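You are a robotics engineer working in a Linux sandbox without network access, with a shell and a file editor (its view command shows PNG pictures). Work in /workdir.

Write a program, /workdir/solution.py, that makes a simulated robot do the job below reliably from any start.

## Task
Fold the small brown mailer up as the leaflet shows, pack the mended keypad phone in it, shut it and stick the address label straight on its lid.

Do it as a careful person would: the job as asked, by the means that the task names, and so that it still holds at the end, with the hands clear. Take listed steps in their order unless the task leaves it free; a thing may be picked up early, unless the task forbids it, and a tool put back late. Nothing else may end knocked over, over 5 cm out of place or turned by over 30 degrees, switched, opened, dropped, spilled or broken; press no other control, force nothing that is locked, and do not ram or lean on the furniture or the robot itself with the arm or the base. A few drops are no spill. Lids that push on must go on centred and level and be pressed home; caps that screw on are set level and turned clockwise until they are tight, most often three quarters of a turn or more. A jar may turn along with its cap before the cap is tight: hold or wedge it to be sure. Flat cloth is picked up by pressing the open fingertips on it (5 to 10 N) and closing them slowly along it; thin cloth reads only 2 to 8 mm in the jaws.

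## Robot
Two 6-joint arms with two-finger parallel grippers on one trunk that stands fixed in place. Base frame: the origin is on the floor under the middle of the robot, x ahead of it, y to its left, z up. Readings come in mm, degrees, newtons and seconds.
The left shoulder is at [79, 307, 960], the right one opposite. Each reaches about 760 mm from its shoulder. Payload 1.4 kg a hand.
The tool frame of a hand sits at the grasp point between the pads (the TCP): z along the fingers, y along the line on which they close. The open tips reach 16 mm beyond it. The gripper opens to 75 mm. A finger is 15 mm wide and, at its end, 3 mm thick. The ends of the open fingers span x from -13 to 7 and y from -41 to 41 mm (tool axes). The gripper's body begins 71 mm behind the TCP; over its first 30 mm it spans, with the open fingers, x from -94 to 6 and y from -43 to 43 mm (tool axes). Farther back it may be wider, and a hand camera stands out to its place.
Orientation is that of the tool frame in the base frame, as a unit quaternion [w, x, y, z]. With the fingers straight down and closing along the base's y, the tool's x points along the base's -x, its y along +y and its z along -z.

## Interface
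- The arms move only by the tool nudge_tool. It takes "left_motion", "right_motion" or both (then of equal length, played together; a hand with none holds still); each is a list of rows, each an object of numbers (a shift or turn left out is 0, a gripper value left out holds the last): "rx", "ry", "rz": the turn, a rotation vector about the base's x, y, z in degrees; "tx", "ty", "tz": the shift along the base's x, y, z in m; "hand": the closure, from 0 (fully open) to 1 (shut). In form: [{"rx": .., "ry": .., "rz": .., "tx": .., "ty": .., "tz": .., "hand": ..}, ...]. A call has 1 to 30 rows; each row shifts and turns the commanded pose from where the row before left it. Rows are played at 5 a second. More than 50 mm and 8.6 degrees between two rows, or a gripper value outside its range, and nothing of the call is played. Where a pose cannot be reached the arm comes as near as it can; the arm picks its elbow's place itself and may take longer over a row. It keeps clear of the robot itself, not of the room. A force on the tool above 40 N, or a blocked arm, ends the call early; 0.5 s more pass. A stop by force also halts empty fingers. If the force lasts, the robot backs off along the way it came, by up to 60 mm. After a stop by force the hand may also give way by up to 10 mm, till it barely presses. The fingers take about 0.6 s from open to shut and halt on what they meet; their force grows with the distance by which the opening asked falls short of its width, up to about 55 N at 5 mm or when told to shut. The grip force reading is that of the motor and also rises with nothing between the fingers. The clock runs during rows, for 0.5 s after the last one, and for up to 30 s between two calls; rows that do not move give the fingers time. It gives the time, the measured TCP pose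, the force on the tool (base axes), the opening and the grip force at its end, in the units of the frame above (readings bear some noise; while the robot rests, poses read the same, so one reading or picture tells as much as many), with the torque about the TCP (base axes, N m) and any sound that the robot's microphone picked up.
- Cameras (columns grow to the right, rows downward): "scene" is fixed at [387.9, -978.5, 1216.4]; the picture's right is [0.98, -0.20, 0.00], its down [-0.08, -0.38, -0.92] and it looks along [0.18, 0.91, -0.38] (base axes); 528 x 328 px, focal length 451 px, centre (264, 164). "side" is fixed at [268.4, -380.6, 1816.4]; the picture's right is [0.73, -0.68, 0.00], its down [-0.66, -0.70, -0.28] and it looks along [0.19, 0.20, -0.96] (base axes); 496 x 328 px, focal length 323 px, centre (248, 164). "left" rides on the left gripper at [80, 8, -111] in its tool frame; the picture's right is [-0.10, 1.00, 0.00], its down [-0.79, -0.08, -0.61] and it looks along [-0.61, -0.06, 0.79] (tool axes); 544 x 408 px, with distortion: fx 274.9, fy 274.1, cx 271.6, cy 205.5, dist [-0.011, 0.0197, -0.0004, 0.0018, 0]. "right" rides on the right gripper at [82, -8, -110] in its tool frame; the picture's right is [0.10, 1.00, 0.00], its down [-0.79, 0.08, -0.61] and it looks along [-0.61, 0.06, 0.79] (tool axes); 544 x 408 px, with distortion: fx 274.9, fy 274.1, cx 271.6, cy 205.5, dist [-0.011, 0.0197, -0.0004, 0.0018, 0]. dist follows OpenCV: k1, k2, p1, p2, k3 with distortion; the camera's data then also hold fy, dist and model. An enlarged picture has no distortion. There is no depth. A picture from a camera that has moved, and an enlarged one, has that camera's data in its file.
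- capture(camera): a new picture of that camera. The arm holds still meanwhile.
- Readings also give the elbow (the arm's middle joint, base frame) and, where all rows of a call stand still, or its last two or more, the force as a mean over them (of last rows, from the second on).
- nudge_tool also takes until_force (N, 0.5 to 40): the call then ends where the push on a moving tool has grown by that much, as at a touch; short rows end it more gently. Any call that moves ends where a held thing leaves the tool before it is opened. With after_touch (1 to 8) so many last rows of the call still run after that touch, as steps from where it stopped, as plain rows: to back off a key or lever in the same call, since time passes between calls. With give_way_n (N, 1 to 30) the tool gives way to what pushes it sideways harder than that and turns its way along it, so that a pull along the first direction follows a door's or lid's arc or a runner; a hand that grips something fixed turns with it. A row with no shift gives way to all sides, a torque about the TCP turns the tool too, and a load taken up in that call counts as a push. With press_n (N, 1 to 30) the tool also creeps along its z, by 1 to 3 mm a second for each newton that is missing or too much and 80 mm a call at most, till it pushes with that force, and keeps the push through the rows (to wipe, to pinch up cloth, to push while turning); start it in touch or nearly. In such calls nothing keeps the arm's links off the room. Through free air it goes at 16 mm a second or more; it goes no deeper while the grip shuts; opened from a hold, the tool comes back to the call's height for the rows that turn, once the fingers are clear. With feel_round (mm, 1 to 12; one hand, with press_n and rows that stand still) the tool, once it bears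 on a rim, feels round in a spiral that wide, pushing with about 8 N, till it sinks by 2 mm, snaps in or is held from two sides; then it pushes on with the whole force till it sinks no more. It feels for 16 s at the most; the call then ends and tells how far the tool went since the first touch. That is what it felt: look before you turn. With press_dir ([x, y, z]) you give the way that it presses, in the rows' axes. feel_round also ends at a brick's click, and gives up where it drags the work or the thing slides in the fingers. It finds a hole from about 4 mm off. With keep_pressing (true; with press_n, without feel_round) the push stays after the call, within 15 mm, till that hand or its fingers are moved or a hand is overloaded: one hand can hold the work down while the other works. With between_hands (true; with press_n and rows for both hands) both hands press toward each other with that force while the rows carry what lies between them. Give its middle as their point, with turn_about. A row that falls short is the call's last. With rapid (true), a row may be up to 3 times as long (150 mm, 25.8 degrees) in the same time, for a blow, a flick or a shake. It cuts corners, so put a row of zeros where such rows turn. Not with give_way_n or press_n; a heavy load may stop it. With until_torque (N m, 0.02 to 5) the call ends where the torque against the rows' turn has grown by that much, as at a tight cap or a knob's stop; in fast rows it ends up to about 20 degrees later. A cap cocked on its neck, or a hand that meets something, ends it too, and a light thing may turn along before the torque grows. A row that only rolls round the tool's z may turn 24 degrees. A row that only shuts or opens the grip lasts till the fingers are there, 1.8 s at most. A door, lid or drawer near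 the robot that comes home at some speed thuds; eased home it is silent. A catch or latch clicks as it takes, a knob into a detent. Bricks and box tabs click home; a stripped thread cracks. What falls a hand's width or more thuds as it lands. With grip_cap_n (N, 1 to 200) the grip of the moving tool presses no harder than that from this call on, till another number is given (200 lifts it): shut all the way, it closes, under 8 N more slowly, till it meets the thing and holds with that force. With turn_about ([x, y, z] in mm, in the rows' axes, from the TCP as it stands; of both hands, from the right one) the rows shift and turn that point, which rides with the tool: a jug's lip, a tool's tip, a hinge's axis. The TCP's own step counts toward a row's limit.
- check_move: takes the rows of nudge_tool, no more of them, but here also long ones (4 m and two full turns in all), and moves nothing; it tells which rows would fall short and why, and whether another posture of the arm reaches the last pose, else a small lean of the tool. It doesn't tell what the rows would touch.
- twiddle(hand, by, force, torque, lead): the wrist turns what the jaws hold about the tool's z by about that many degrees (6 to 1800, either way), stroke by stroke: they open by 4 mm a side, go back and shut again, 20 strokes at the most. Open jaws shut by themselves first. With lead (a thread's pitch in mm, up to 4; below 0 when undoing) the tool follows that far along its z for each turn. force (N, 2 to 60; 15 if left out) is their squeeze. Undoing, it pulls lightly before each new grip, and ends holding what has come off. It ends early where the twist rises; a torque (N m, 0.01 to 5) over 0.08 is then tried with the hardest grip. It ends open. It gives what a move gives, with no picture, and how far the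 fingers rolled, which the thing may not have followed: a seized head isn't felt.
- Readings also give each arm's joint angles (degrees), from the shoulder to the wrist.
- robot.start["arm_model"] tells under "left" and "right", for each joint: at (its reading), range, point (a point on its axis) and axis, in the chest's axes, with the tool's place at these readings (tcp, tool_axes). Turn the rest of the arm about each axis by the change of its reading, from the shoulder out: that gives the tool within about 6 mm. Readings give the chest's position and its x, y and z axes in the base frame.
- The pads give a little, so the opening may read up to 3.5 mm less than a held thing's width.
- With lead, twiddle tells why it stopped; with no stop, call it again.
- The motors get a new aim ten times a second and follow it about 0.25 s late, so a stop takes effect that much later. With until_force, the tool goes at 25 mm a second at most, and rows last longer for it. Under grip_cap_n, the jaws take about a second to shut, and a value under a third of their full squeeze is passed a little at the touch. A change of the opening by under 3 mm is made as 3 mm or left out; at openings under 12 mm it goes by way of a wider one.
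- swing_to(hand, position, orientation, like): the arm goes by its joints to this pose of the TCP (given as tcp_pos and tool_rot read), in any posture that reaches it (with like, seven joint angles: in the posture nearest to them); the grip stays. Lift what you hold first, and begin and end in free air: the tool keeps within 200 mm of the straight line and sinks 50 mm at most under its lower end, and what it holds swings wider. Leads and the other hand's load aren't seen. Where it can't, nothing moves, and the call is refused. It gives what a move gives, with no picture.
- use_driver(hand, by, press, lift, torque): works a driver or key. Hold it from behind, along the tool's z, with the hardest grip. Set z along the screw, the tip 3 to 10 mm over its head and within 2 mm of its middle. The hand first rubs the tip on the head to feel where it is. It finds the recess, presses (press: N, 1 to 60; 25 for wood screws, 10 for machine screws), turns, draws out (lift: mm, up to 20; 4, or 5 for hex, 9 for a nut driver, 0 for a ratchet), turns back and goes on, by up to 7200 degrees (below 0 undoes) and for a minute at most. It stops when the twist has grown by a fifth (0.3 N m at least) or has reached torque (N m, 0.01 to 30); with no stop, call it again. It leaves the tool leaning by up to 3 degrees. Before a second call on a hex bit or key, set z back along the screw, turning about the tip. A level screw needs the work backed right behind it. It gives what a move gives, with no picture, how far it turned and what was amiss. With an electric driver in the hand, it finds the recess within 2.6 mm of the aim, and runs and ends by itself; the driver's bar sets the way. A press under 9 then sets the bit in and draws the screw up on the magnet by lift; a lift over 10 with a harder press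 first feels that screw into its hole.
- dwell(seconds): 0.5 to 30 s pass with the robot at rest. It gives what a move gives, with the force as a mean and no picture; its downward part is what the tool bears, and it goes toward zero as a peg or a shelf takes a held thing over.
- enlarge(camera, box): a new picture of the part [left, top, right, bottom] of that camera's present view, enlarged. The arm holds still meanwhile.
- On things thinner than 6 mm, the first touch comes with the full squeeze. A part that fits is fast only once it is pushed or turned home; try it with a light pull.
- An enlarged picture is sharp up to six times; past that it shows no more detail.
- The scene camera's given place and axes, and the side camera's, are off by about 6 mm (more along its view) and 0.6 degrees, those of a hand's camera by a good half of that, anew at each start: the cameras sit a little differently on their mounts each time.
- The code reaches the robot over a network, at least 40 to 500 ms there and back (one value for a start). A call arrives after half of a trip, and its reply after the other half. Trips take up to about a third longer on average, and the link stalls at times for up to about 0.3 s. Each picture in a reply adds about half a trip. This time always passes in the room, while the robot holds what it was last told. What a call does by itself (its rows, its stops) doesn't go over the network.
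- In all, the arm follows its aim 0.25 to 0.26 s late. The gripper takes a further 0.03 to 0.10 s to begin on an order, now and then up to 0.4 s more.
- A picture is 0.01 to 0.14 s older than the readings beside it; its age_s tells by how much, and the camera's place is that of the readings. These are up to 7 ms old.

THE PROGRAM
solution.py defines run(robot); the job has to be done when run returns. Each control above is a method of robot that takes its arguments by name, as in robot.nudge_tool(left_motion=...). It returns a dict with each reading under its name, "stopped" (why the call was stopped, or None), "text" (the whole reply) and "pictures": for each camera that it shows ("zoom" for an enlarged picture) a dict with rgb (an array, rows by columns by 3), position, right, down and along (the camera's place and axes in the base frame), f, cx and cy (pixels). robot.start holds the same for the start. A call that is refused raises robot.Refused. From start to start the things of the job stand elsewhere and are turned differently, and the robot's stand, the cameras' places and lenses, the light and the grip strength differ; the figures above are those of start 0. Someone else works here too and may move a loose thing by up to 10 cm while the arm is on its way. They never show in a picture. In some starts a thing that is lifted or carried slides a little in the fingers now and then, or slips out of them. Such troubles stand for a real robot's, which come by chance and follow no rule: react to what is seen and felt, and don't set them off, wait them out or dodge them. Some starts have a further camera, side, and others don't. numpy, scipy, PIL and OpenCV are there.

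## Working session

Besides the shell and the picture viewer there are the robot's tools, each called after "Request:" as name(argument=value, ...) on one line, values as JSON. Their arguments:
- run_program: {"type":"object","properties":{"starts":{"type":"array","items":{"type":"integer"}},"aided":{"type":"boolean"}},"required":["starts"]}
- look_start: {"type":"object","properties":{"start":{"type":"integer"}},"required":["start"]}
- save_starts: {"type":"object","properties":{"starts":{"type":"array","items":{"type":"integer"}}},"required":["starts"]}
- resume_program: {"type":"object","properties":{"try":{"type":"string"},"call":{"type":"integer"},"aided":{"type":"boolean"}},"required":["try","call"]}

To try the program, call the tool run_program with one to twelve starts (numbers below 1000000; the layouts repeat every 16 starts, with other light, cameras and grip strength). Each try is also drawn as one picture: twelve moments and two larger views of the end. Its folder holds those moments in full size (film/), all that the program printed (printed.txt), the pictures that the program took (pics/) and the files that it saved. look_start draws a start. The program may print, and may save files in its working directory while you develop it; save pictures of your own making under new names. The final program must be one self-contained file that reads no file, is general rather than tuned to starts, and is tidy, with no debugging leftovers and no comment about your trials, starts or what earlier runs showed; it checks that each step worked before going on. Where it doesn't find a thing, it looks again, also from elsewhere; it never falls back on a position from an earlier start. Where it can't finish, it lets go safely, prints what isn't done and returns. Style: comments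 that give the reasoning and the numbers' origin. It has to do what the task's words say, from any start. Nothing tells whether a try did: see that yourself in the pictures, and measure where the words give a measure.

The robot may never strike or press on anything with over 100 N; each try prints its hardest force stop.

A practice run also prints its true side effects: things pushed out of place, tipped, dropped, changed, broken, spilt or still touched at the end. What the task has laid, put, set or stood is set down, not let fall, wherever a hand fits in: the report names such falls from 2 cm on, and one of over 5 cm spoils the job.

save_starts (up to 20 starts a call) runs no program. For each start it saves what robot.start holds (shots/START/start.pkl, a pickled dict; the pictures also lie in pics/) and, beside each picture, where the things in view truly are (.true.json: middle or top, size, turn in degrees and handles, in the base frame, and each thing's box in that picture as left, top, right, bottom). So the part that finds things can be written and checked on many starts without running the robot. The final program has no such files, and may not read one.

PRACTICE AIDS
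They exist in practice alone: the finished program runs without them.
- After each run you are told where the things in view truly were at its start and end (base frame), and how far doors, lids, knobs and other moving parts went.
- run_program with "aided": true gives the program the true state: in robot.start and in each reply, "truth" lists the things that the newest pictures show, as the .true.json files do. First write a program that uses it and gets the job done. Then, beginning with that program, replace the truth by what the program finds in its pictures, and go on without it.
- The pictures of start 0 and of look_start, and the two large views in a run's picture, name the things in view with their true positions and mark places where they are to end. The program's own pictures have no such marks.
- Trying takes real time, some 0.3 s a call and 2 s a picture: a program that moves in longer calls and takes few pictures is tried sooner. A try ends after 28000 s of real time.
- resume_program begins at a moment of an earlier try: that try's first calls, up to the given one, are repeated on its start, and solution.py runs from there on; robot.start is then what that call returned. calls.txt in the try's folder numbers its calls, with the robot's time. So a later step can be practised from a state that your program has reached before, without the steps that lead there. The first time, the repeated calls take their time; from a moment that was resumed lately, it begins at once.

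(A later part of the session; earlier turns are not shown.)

```bash
cd /workdir; ls; ls dev tools; wc -l dev/*.py; cat solution.py; cat dev/base.py dev/rig.py
```

```text
dev
pics
runs
shots
solution.py
start0
tools
view
dev:
__pycache__
base.py
blank.py
card.py
ex.py
geo.py
job.py
plan.py
rig.py
steps.py

tools:
dry.sh
fitarm.py
fitarm2.py
fitarm3.py
fric.py
last.sh
layouts.py
mont.py
outl.py
pnp.py
rect.py
scan.py
   58 dev/base.py
   43 dev/blank.py
   37 dev/card.py
    7 dev/ex.py
   69 dev/geo.py
  167 dev/job.py
   82 dev/plan.py
  183 dev/rig.py
   94 dev/steps.py
  740 total
import sys; sys.path.insert(0,'/workdir/dev')
from job import *
def run(robot):
    g,kw=begin(robot,'025_start10','d',10); j=Job(g,**kw)
    j.push_front(1,[90,120,140,155,168]); j.ck('front')
import numpy as np, cv2, time, pickle
from scipy.spatial.transform import Rotation as Rot
np.set_printoptions(precision=1,suppress=True,linewidth=200)
HANDS=('left','right')
def rot(axis,deg):
    a=np.asarray(axis,float); return cv2.Rodrigues(a/np.linalg.norm(a)*np.radians(deg))[0]
def rv2R(v): return cv2.Rodrigues(np.asarray(v,float))[0]
def R2rv(R): return Rot.from_matrix(R).as_rotvec()
def pose(R=None,p=(0,0,0)):
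    T=np.eye(4); T[:3,3]=p
    if R is not None: T[:3,:3]=R
    return T
def inv(T): return pose(T[:3,:3].T,-T[:3,:3].T@T[:3,3])
def app(T,P): return np.asarray(P,float)@T[:3,:3].T+T[:3,3]
def q2R(q): return Rot.from_quat([q[1],q[2],q[3],q[0]]).as_matrix()
def read_pose(r,h): return pose(q2R(r[h+'_tool_rot']),r[h+'_tcp_pos'])
def diff(A,B): return np.r_[A[:3,3]-B[:3,3],R2rv(A[:3,:3]@B[:3,:3].T)]
def pd(d): return np.r_[d[:3],np.degrees(d[3:])]
DOWN=np.diag([-1.,1,-1])
IDX=[0,1,3,4,5,6]
class Kin:
    def __init__(s,m):
        s.at=np.radians(m['at'])[IDX]; s.lim=np.radians(m['range'])[IDX]
        s.pt=np.array(m['point'])[IDX]+[0,0,960]; s.ax=np.array(m['axis'])[IDX]; s.ax/=np.linalg.norm(s.ax,axis=1)[:,None]
        s.T0=pose(Rot.from_matrix(np.array(m['tool_axes']).T).as_matrix(),np.array(m['tcp'])+[0,0,960])
    def chain(s,q):
        R=np.eye(3);p=np.zeros(3);pts=np.empty((6,3));axs=np.empty((6,3));Ts=[]
        for i in range(6):
            pts[i]=R@s.pt[i]+p;axs[i]=R@s.ax[i]
            R=R@rv2R(s.ax[i]*(q[i]-s.at[i])); p=pts[i]-R@s.pt[i]; Ts.append(pose(R,p))
        return Ts[-1]@s.T0,pts,axs,Ts
    def fk(s,q): return s.chain(q)[0]
    def jac(s,q):
        T,pts,axs,_=s.chain(q); return T,np.vstack([np.cross(axs,T[:3,3]-pts).T,axs.T])
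    def ik(s,T,q,iters=40,clip=True):
        W=np.array([1,1,1,200,200,200.]); q=np.array(q,float)
        for _ in range(iters):
            Tq,J=s.jac(q); e=diff(T,Tq)*W
            if np.abs(e).max()<0.01: break
            J=J*W[:,None]; dq=np.linalg.solve(J.T@J+np.eye(6)*10,J.T@e)
            q=q+dq*min(1,0.4/np.abs(dq).max())
            if clip: q=np.clip(q,s.lim[:,0],s.lim[:,1])
        return q,np.linalg.norm(diff(T,s.fk(q))*W)
def read_q(r,h): return np.radians(r[h+'_joint angles'])[IDX]
def tool(z,x=None,y=None):
    z=np.array(z,float); z/=np.linalg.norm(z)
    if x is not None:
        x=np.array(x,float); x-=z*(x@z); x/=np.linalg.norm(x); y=np.cross(z,x)
    else:
        y=np.array(y,float); y-=z*(y@z); y/=np.linalg.norm(y); x=np.cross(y,z)
    return np.stack([x,y,z],1)
def campose(c): return pose(Rot.from_matrix(np.stack([c['right'],c['down'],c['along']],1)).as_matrix(),c['position'])
def project(c,T,P):
    d=app(inv(T),P); x=d[...,0]/d[...,2]; y=d[...,1]/d[...,2]
    if 'dist' in c:
        k1,k2,p1,p2,k3=c['dist']; r2=np.minimum(x*x+y*y,3); k=1+k1*r2+k2*r2*r2+k3*r2**3
        x,y=x*k+2*p1*x*y+p2*(r2+2*x*x), y*k+p1*(r2+2*y*y)+2*p2*x*y
    return np.stack([c['f']*x+c['cx'],c.get('fy',c['f'])*y+c['cy']],-1),d[...,2]
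from blank import *
TABLE=740.; CARD=3.
RAD=np.pi/180
SAG=np.array([0,.045,-.07,.72,.85,0])*RAD
SLACK=np.array([-.165,-.07,-.04,-.02,-.06,-.03])*RAD
BAND=np.array([.2,1.0,.95,.75,.7,.6])*RAD
KP=np.array([80,80,80,10,10,10.])
TIP=np.array([0,0,16.])
def interp(A,B,n):
    d=diff(B,A); return [pose(rv2R(d[3:]*k/n)@A[:3,:3],A[:3,3]+d[:3]*k/n) for k in range(1,n+1)]
def line(A,B,step=30,turn=6):
    d=diff(B,A); return interp(A,B,int(max(1,np.ceil(np.linalg.norm(d[:3])/step),np.ceil(np.linalg.norm(d[3:])/RAD/turn))))
def at(R,p,pt=TIP): return pose(R,np.asarray(p,float)-R@np.asarray(pt,float))
class Arm:
    def __init__(s,name,st):
        s.name=name; s.kin=Kin(st['arm_model'][name]); s.side=1 if name=='left' else -1
        s.q=s.kin.ik(read_pose(st,name),read_q(st,name),clip=False)[0]
        s.qc=s.q.copy(); s.Tc=read_pose(st,name)
        s.X=inv(s.Tc)@campose(st['pictures'][name])
        s.x=np.zeros(18); s.x[16]=-0.9; s.setcal(s.x)
        s.bias=np.zeros(6); s.band=BAND.copy(); s.P=np.tile(np.diag([.4,.2])**2*RAD**2,(6,1,1)); s.extra=np.zeros(6)
        s.dir=np.zeros(6); s.goal=s.pose(); s.qg=s.q.copy(); s.width=st[name+'_width']; s.grip=0.
    def setcal(s,x):
        s.x=x; O=pose(None,s.kin.pt[0]); s.base=O@pose(rv2R(x[15:18]*RAD),x[12:15])@inv(O); s.zero=x[:6]*RAD; s.mount=s.X@pose(rv2R(x[9:12]*RAD),x[6:9])
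    def gravity(s,q):
        T,pts,axs,_=s.kin.chain(q)
        c=np.array([(pts[1]+pts[2])/2,(pts[2]+pts[3])/2,pts[4],pts[5],app(T,[-45,0,-110])]); m=np.array([1.47,.98,.47,.40,.55])
        d=((c[None]-pts[:,None])*(m*(np.arange(1,6)>=np.arange(6)[:,None]))[...,None]).sum(1)/1000
        return -9.81*(axs[:,0]*d[:,1]-axs[:,1]*d[:,0])
    def bend(s,q,qc): return SAG*s.gravity(q)+SLACK*np.clip((qc-q)/BAND,-1,1)
    def pose(s): return s.base@s.kin.fk(s.q+s.zero+s.bend(s.q,s.qc))
    def tip(s): return app(s.pose(),TIP)
    def solve(s,T,seed):
        o=s.zero+SAG*s.gravity(seed); q,e=s.kin.ik(inv(s.base)@T,seed+o); return q-s.zero-SAG*s.gravity(q),e
    def bandat(s,q):
        d=s.band.copy(); d[1]+=0.13*RAD*(abs(s.gravity(q)[1])-7); return d
    def plan(s,path,forces):
        qs=s.q.copy(); sg=s.dir.copy(); q=s.qg; out=[]; s.moved=np.zeros(6); s.worst=0
        for T,F in zip(path,forces):
            q,e=s.solve(T,q); s.worst=max(s.worst,e); dq=q-SLACK*np.sign(q-qs)*0-qs; mv=np.abs(dq)>0.12*RAD
            s.moved=np.where(mv&(np.sign(dq)!=sg),0,s.moved)+np.abs(dq)*mv
            sg=np.where(mv,np.sign(dq),sg); qs=np.where(mv,q,qs)
            J=s.kin.jac(q)[1]; r=T[:3,:3]@(F[3:] if len(F)>3 else TIP); F=F[:3]
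            out.append(q+s.bias+s.extra+sg*(s.bandat(q)*0.9-SLACK)+(J.T@np.r_[F,np.cross(r,F)])/1000/KP)
        s.dir=sg; s.qg=q; s.goal=path[-1]
        return out
    def read(s,r):
        s.q0=s.q; s.q=s.kin.ik(read_pose(r,s.name),read_q(r,s.name),clip=False)[0]; s.width=r[s.name+'_width']; s.force=np.array(r[s.name+'_ft_force'])
    def resync(s,r):
        s.Tc=read_pose(r,s.name); s.qc=s.q.copy(); s.qg=s.q.copy(); s.goal=s.pose(); s.dir=np.zeros(6)
    def learn(s):
        d=s.bandat(s.q)
        for i in range(6):
            s.P[i]+=np.diag([.12,.03])**2*RAD**2
            if s.moved[i]>0.8*RAD:
                H=np.array([1,s.dir[i]]); k=s.P[i]@H/(H@s.P[i]@H+(.2*RAD)**2); e=s.qc[i]-s.q[i]-s.bias[i]-s.dir[i]*d[i]
                e=np.clip(e,-RAD,RAD); s.bias[i]+=k[0]*e; s.band[i]+=k[1]*e; s.P[i]-=np.outer(k,H@s.P[i])
class Rig:
    def __init__(s,robot):
        s.robot=robot; st=robot.start; s.arms={h:Arm(h,st) for h in HANDS}; s.calls=0; s.last=st; s.cams={k:v for k,v in st["pictures"].items() if k not in HANDS}; s.left=s.arms['left']; s.right=s.arms['right']
    def __getstate__(s): return {k:v for k,v in s.__dict__.items() if k not in('robot',)}
    def call(s,name,**kw):
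        r=getattr(s.robot,name)(**kw); s.calls+=1
        if 'left_tcp_pos' in r:
            s.last=r
            for a in s.arms.values(): a.read(r)
        return r
    def capture(s,cam):
        r=s.call('capture',camera=cam); s.truth=r.get('truth'); return r['pictures'][cam]
    def play(s,paths,grip={},force={},free=True,rest=1,**kw):
        """paths: hand -> list of true tool poses; grip: hand -> opening mm (or list); force: hand -> N the tip exerts (or list)"""
        n=max(len(p) for p in paths.values()); cmd={}; gr={}
        for h,p in paths.items():
            a=s.arms[h]; p=list(p)+[p[-1]]*(n-len(p)); F=np.array(force.get(h,[0,0,0]),float); F=np.tile(F,(n,1)) if F.ndim==1 else np.vstack([F]+[F[-1:]]*(n-len(F)))
            qs=a.plan(p,F); cmd[h]=[a.Tc]+[a.kin.fk(q) for q in qs]; a.qc=qs[-1]
            if a.worst>2: log('  !! %s short by %.0f'%(h,a.worst))
            g=grip.get(h); g=[a.grip]*n if g is None else [1-g/75]*n if np.isscalar(g) else [1-v/75 for v in list(g)+[g[-1]]*(n-len(g))]
            gr[h]=np.clip(g,0,1); a.grip=gr[h][-1]; a.Tc=cmd[h][-1]
        rows={h:[] for h in paths}
        for k in range(n):
            ds={h:diff(cmd[h][k+1],cmd[h][k]) for h in paths}
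            m=int(max(max(np.ceil(np.linalg.norm(d[:3])/49),np.ceil(np.linalg.norm(d[3:])/RAD/8.5),1) for d in ds.values()))
            for h,d in ds.items():
                rows[h]+=[dict(zip(('tx','ty','tz','rx','ry','rz','hand'),map(float,np.r_[d[:3]/m/1000,d[3:]/RAD/m,gr[h][k]])))]*m
        for h in paths: rows[h]+=[{'hand':float(gr[h][-1])}]*rest
        N=len(rows[h])
        for k in range(0,N,30):
            r=s.call('nudge_tool',**{h+'_motion':rows[h][k:k+30] for h in paths},**kw)
            note=[l for l in r.get('text','').split('\n') if l and not l.startswith(('t:','left_','right_','chest')) and 'joints allow' not in l]
            if note and not (len(note)==1 and len(note[0])<40): log('  note#%d'%s.calls,' | '.join(note)[:600])
            if r['stopped']:
                for h in paths: s.arms[h].resync(r)
                break
        if free and not r['stopped']:
            for h in paths: s.arms[h].learn()
        return r
    def move(s,goals,step=30,turn=6,**kw):
        return s.play({h:line(s.arms[h].goal,T,step,turn) for h,T in goals.items()},**kw)
    def err(s,h,pt=TIP):
        a=s.arms[h]; return app(a.pose(),pt)-app(a.goal,pt)
    def settle(s,hands,tol=1.2,n=4,mask=(1,1,1),force={},**kw):
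        for _ in range(n):
            todo=[h for h in hands if np.linalg.norm(s.err(h)*mask)>tol]
            if not todo: return True
            for h in todo:
                a=s.arms[h]; e=a.qg-SLACK*a.dir-a.q
                a.extra+=np.where(e*a.dir>0,e,0)
            s.play({h:[s.arms[h].goal] for h in todo},free=False,force=force,**kw)
        return False
    def views(s,h,M,n=7,seed=0):
        a=s.arms[h]; rng=np.random.default_rng(seed); c=app(M,[0,30,0]); out=[]; cand=[]
        while len(cand)<60:
            az=rng.uniform(-30,110)*-a.side; R=rot([0,0,1],az)@rot([0,1,0],-rng.uniform(-15,45))@rot([1,0,0],rng.uniform(-30,30))@DOWN
            al=R@np.array([-0.45,0,0.89]); p=c+[*rng.uniform(-40,40,2),0]-al*rng.uniform(200,290)/-al[2]-R@np.array([80,0,-111.])
            if p[2]<860 or p[0]<200 or p[0]>520 or p[1]*a.side>330: continue
            T=pose(R,p); q,e=a.solve(T,a.q)
            if e>1 or np.min(np.minimum(q-a.kin.lim[:,0],a.kin.lim[:,1]-q))<0.15: continue
            cand.append((T,q))
        Q=np.array([q for _,q in cand]); Q=(Q-Q.mean(0))/Q.std(0); pick=[int(np.argmax((Q**2).sum(1)))]
        while len(pick)<n: pick.append(int(np.argmax(np.min([((Q-Q[k])**2).sum(1) for k in pick],0))))
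        pick.sort(key=lambda k:cand[k][1][5])
        return [cand[k][0] for k in pick]
    def calibrate(s,M):
        obs=[]
        for h,a in s.arms.items():
            for T in s.views(h,M):
                s.move({h:T},step=40,turn=7,grip={h:0},rest=2); c=s.capture(h)
                Tc,med,n=fit_cam(c,inv(M)@a.pose()@a.mount)
                if med<0.3 and n>100: obs.append((a,a.q+a.bend(a.q,a.qc),Tc,fit_cam.info))
                else: log('  bad view',h,med,n)
            s.home([h])
        M=s.solve_cal(M,obs); return M
    def solve_cal(s,M0,obs):
        sig=np.r_[2,2,1,np.tile(np.r_[[2]*6,3,3,3,.3,.3,.3,10,10,5,1,1,1],2)]; x0=np.zeros(39); x0[3+16]=x0[21+16]=-0.9; x=x0.copy()
        for it in range(4):
            M=M0@pose(rot([0,0,1],x[2]),[x[0],x[1],0]); A=[];b=[];R=[]
            for k,a in enumerate(s.arms.values()): a.setcal(x[3+18*k:21+18*k].copy())
            for a,q,Tc,info in obs:
                T,J=a.kin.jac(q+a.zero); T=a.base@T; C=T@a.mount
                def local(J,p0): return np.vstack([C[:3,:3].T@(J[:3]+np.cross(J[3:].T,C[:3,3]-p0).T),C[:3,:3].T@J[3:]*200])
                Jq=local(J,T[:3,3])*RAD; B=np.zeros((6,39)); k=3+18*HANDS.index(a.name); unit=np.diag([1,1,1,RAD,RAD,RAD])
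                B[:,k:k+18]=np.hstack([Jq,np.diag([1,1,1]+[200*RAD]*3),local(unit,a.kin.pt[0])])
                JM=np.zeros((6,3));JM[:3,:2]=M[:3,:2];JM[5,2]=RAD; B[:,:3]=-local(JM,M[:3,3])
                D=inv(C)@M@Tc; e=np.r_[D[:3,3],R2rv(D[:3,:3])*200]
                Lw=np.linalg.inv(np.linalg.cholesky(np.linalg.inv(info)*.36+Jq@Jq.T*.05**2+np.eye(6)*.01))
                A.append(Lw@B);b.append(Lw@e);R.append(pd(diff(M@Tc@inv(a.mount),T)))
            x=x+np.linalg.lstsq(np.vstack(A+[np.diag(1/sig)]),np.concatenate(b+[(x0-x)/sig]),rcond=None)[0]
        for a in s.arms.values(): a.goal=a.pose(); a.qg=a.q.copy(); log('cal',a.name,a.x)
        log('cal rms',np.round(np.sqrt((np.array(R)**2).mean(0)),2).tolist(),len(obs))
        return M
    def home(s,hands=HANDS):
        s.move({h:pose(s.arms[h].goal[:3,:3],np.r_[s.arms[h].goal[:2,3],max(s.arms[h].goal[2,3],920)]) for h in hands},step=40,rest=0)
        s.move({h:pose(DOWN,[280,s.arms[h].side*400,980]) for h in hands},step=45,turn=7)
LOG=[]
def log(*a):
    with open('log.txt','a') as f: print(*a,file=f)
def save(rig,name,**kw):
    pickle.dump((rig,kw),open(f'ck_{name}.pkl','wb')); log('== checkpoint',name,'call',rig.calls,'t',rig.last['t'])
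def load(robot,path):
    rig,kw=pickle.load(open(path,'rb')); rig.robot=robot; return rig,kw
def true_mailer(truth):
    m=[t for t in truth if t['name']=='small brown mailer'][0]
    return pose(rot([0,0,1],m['yaw']),m['centre'][:2]+[TABLE+CARD])
def fit_fixed(c,M):
    """fixed camera's pose in the world from the flat blank"""
    return M@fit_cam(c,inv(M)@campose(c))[0]
SHORT={'right ':'R','left ':'L','front ':'f','back ':'b','inner wall':'in','outer wall':'out','wall top':'top','lid wing':'wing','tuck flap':'tuck','fwall':'front','bwall':'back'}
def angles(g,tag='',cams=('side',)):
    A={};m=None
    for c in cams:
        g.capture(c)
        for t in g.truth or []:
            if 'now' in t:
                n=t['name'][19:]
                for k,v in SHORT.items(): n=n.replace(k,v)
                A[n]=int(t['now'])
            if t['name']=='small brown mailer': m=t; g.mtruth=[t]
    log('   [%s #%d]'%(tag,g.calls),m and (m['centre'],m['yaw'],m['tilt']),' '.join('%s=%d'%kv for kv in sorted(A.items()) if abs(kv[1])>0),'| seen',len(A))
    return A
def zoom(g,cam,P,half):
    c=g.cams[cam]; uv=project(c,campose(c),np.array(P,float))[0]; H,W=c['rgb'].shape[:2]; w=half*W/H
    u=np.clip(uv[0],w,W-w); v=np.clip(uv[1],half,H-half)
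    r=g.call('enlarge',camera=cam,box=[int(u-w),int(v-half),int(u+w),int(v+half)]); g.truth=r.get('truth'); return r['pictures']['zoom']
```

```bash
cd /workdir; cat dev/card.py dev/plan.py dev/ex.py
```

```text
from rig import *
# name: parent, point on the crease, outward direction when flat, outline (flat coordinates)
def _panels():
    P={'base':(None,None,None,[(-93,-54),(93,-54),(93,54),(-93,54)]),
       'front':('base',(0,-54),(0,-1),[(-90.8,-54),(-90.8,-102),(-11,-102),(-8,-94),(0,-91),(8,-94),(11,-102),(90.8,-102),(90.8,-54)]),
       'back':('base',(0,54),(0,1),[(90.8,54),(90.8,101.7),(-90.8,101.7),(-90.8,54)]),
       'lid':('back',(0,102),(0,1),[(82.4,102),(82.4,206.5),(-82.4,206.5),(-82.4,102)]),
       'tuck':('lid',(0,207),(0,1),[(77.5,207),(77.5,228.5),(75.2,235.8),(70.8,242),(64.6,246.2),(57.5,248.4),(-57.5,248.4),(-64.6,246.2),(-70.8,242),(-75.2,235.8),(-77.5,228.5),(-77.5,207)])}
    ear=[(90,57.3),(137,57.3),(140,60.5),(140,84.4),(114,98.4),(90,100)]
    half={'fear':('front',90,[(x,-y) for x,y in ear[::-1]]),'bear':('back',90,ear),
          'out':('base',93,[(93,-55.1),(141,-55.1),(141,55.1),(93,55.1)]),
          'top':('out',141,[(141,-51.6),(148,-51.3),(148,51.3),(141,51.6)]),
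          'in':('top',148,[(148,-51.3),(194.3,-48.5),(194.3,-38),(196.4,-36.5),(196.4,-20.5),(194.3,-19),(194.3,19),(196.4,20.5),(196.4,36.5),(194.3,38),(194.3,48.5),(148,51.3)]),
          'wing':('lid',82,[(82,105.5),(89,106.8),(100,113.9),(109.6,126.3),(116.4,139.3),(121,149.3),(121,186.5),(82,200.2)])}
    for S,s in (('R',1),('L',-1)):
        for n,(par,x,poly) in half.items(): P[S+n]=(S+par if par in half else par,(s*x,0),(s,0),[(s*a,b) for a,b in poly[::s]])
    return {n:(a,b,c,np.array(d,float)) for n,(a,b,c,d) in P.items()}
PANELS=_panels(); CREASES=[n for n in PANELS if n!='base']
def frames(A):
    """flat coordinates -> mailer frame (top face of the base z=0), per panel"""
    T={}
    for n,(par,p,o,_) in PANELS.items():
        if par is None: T[n]=np.eye(4); continue
        R=rot([o[1],-o[0],0],A.get(n,0)); c=np.array([*p,-1.5]); T[n]=T[par]@pose(R,c-R@c)
    return T
def poly_dist(poly,p):
    a=poly[None]; e=np.roll(poly,-1,0)[None]-a; d=p[:,None]-a
    t=np.clip((d*e).sum(2)/(e*e).sum(2),0,1); D=np.linalg.norm(d-t[...,None]*e,axis=2).min(1)
    cr=((a[...,1]>p[:,None,1])!=(a[...,1]+e[...,1]>p[:,None,1]))&(d[...,0]<e[...,0]*d[...,1]/np.where(e[...,1]==0,1,e[...,1]))
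    return np.where(cr.sum(1)%2==1,0,D)
def card_gap(B,A,skip=()):
    """B: spheres in the mailer frame; per panel clearance"""
    out={}
    for n,T in frames(A).items():
        if n in skip: continue
        p=app(inv(T),B[:,:3]); out[n]=(np.hypot(poly_dist(PANELS[n][3],p[:,:2]),np.maximum(np.abs(p[:,2]+1.5)-1.5,0))-B[:,3]).min()
    return out
from ex import *
Z=np.array([0,0,1.])
def shift(T,d): return pose(T[:3,:3],T[:3,3]+d)
def poses(R,p,pt):
    R=np.asarray(R); p=np.asarray(p,float)-(R@np.asarray(pt,float)[...,None])[...,0]
    T=np.zeros(p.shape[:-1]+(4,4)); T[...,:3,:3]=R; T[...,:3,3]=p; T[...,3,3]=1; return T
FRONT=tool([0,0,-1],x=[0,-1,0])
def hand_rot(side,lbs):
    lbs=np.asarray(lbs,float); e=lbs.reshape(-1,3)[:,[1,0,2]]*[1,side,side]
    return (Rot.from_euler('XYZ',e,degrees=True).as_matrix()@FRONT).reshape(lbs.shape[:-1]+(3,3))
WRIST=np.array([-44,0,-166.3])
def ik_many(a,T):
    """joint angles, margin to the limits in degrees, and the points of elbow and J4"""
    s=a.side; R=T[...,:3,:3]; W=R@WRIST+T[...,:3,3]-[60,300*s,960]
    phi=np.arctan2(W[...,1],W[...,0]); u=np.stack([np.cos(phi),np.sin(phi),0*phi],-1); v=np.cross(Z,u)
    z=R[...,2]; x=R[...,0]; q5=np.arccos(np.clip(-s*(z*v).sum(-1),-1,1)); p=np.arctan2((z*u).sum(-1),z[...,2])%(2*np.pi)
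    n=u*np.cos(p)[...,None]-Z*np.sin(p)[...,None]; e=u*np.sin(p)[...,None]+Z*np.cos(p)[...,None]
    q6=np.arctan2(-(x*np.cross(-s*z,n)*-1).sum(-1),(x*n).sum(-1))
    J4=W-74*e; r=(J4*u).sum(-1)-20; h=J4[...,2]; c=(r*r+h*h-264**2-252.2**2)/(2*264*252.2); b=np.arccos(np.clip(c,-1,1))
    q2=np.arctan2(r,h)-np.arctan2(252.2*np.sin(b),264+252.2*np.cos(b)); q3=b+13.76*RAD
    q=np.stack([-s*phi,q2,q3,p-q2-q3,q5,q6],-1)
    m=np.minimum(q-a.kin.lim[:,0],a.kin.lim[:,1]-q).min(-1)/RAD; m=np.minimum(m,(516.2-np.hypot(r,h))/2)
    O=np.array([60,300*s,960.]); elbow=O+u*(20+264*np.sin(q2))[...,None]+Z*264*np.cos(q2)[...,None]
    return q,m,elbow,J4+O,W+O,n
def _hand():
    S=[]
    for sy in (-1,1):
        for z in (13,5,-5,-17,-30,-44,-60):
            th=3+(16-z)*0.2; x0=-13-max(0,4-z)*1.05 if z<10 else -5
            for x in np.linspace(6-th/2,x0+th/2,int(max(2,(6-x0)/max(th,8)+1))): S.append([x,sy*th/2,z,th/2+1,sy,0 if z>-10 else 3])
    for x in (-80,-56,-32,-8):
        for y in (-30,-10,10,30): S.append([x,y,-85,15,0,6])
    for z in (-110,-135,-160,-185): S.append([-44,0,z,31,0,10])
    for x in (0,20,40,60): S.append([x,0,-113,7,0,12])
    S.append([88,0,-120,22,0,8])
    return np.array(S)
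HAND=_hand(); FINGER=np.r_[HAND[:,4]!=0,[False]*8]; RADII=np.r_[HAND[:,3],33,33,42,40,40,40,40,40]; NEED=np.r_[HAND[:,5],[12]*8]
def shape(a,T,w):
    q,m,elbow,J4,W,n=ik_many(a,T); L=HAND[:,:3]+np.asarray(w,float)[...,None,None]/2*HAND[:,4:5]*[0,1,0]
    P=L@np.swapaxes(T[...,:3,:3],-1,-2)+T[...,None,:3,3]
    arm=[W-n*45,W-n*70]+[J4+(elbow-J4)*t for t in (0,.2,.4,.6,.8,1)]
    return np.concatenate([P,np.stack(arm,-2)],-2),m
def _field(poly):
    lo=poly.min(0)-70; n=np.ceil(poly.max(0)+70-lo).astype(int)
    G=np.stack(np.meshgrid(np.arange(n[0]),np.arange(n[1]),indexing='ij'),-1).reshape(-1,2)+lo
    return lo,poly_dist(poly,G).reshape(n).astype(np.float32)
FIELD={n:_field(p[3]) for n,p in PANELS.items()}
def panel_gap(P,F,n):
    p=app(inv(F),P); lo,D=FIELD[n]; ij=np.clip(np.rint(p[...,:2]-lo).astype(int),0,np.array(D.shape)-1)
    return np.hypot(D[ij[...,0],ij[...,1]],np.maximum(np.abs(p[...,2]+1.5)-1.5,0))
def box_gap(P,B,half): return np.linalg.norm(np.maximum(np.abs(app(inv(B),P))-half,0),axis=-1)
class World:
    def __init__(s,M): s.M=M; s.A={}; s.boxes={'trunk':(pose(None,[0,0,426]),np.array([168,900,426]))}
    def room(s,a,T,w,states,touch=(),other=None,why=False):
        """T: [N,K] poses in the base frame; spare clearance per candidate"""
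        P,m=shape(a,T,w); r=RADII+NEED; out={'reach':(m-6).min(-1)*1.5}
        for n,(B,half) in s.boxes.items(): out[n]=(box_gap(P,B,half)-r-4).min((-1,-2))
        out['table']=(P[...,2]-TABLE-r)[...,NEED>0].min((-1,-2))
        for k,A in enumerate(states):
            for n,F in frames(A).items():
                if abs(F[2,2]-1)<1e-3 and abs(F[2,3])<3: continue
                d=panel_gap(P[:,k%P.shape[1]],s.M@F,n)-r
                d=(d[:,~FINGER] if n in touch else np.where(NEED==0,d+8,d)).min(-1); out[n]=np.minimum(out.get(n,99),d)
        if other is not None:
            tree=other; out['other']=np.min([t.query(P[...,::1,:],distance_upper_bound=150)[0]-rr-RADII-14 for t,rr in tree],0).min((-1,-2))
        if why: return {k:int(min(v[0],99)) for k,v in sorted(out.items(),key=lambda kv:kv[1][0])[:3]}
        return np.min(list(out.values()),0)
    def best(s,a,make,like,span,w,states,touch=(),other=None,tag='',enough=10,pull=6):
        like=np.array(like,float); span=np.array(span,float); rng=np.random.default_rng(0); X=like[None]; V=np.array([-1e9]); U=rng.uniform(-1,1,(200,len(like))); U[0]=0; keep=U[:0]
        for it in range(5):
            U=np.vstack([keep,U]); V=np.minimum(s.room(a,s.M@make(like+U*span),w,states,touch,other),enough)-pull*np.sqrt((U**2).mean(1))
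            o=np.argsort(-V)[:10]; keep=U[o]
            if V[o[0]]>=enough: break
            U=np.clip(np.repeat(keep,8,0)+rng.normal(0,.25*.7**it,(80,len(like))),-1,1)*(span>0)
        x=like+keep[0]*span; T=s.M@make(x[None]); y=s.room(a,T,w,states,touch,other,True)
        log('  plan',tag,a.name,np.rint(x).astype(int),y); s.spare=min(y.values()); s.worst=min(y,key=y.get)
        assert s.spare>-15 and y.get('reach',0)>-6,y
        return T[0],x
from scipy.spatial import cKDTree
def cloud(a,T,w):
    P=shape(a,np.asarray(T),w)[0].reshape(-1,len(RADII),3)
    return [(cKDTree(P[:,(RADII>lo)&(RADII<=hi)].reshape(-1,3)),hi) for lo,hi in ((0,5),(5,10),(10,15),(15,22),(22,33),(33,42))]
from geo import *
import os
def begin(robot,run,ck,start):
    g,kw=load(robot,f'/workdir/runs/{run}/ck_{ck}.pkl')
    g.cams={k:v for k,v in pickle.load(open(f'/workdir/shots/{start}/start.pkl','rb'))['pictures'].items() if k not in HANDS}
    if robot is None: dry(g)
    return g,kw
```

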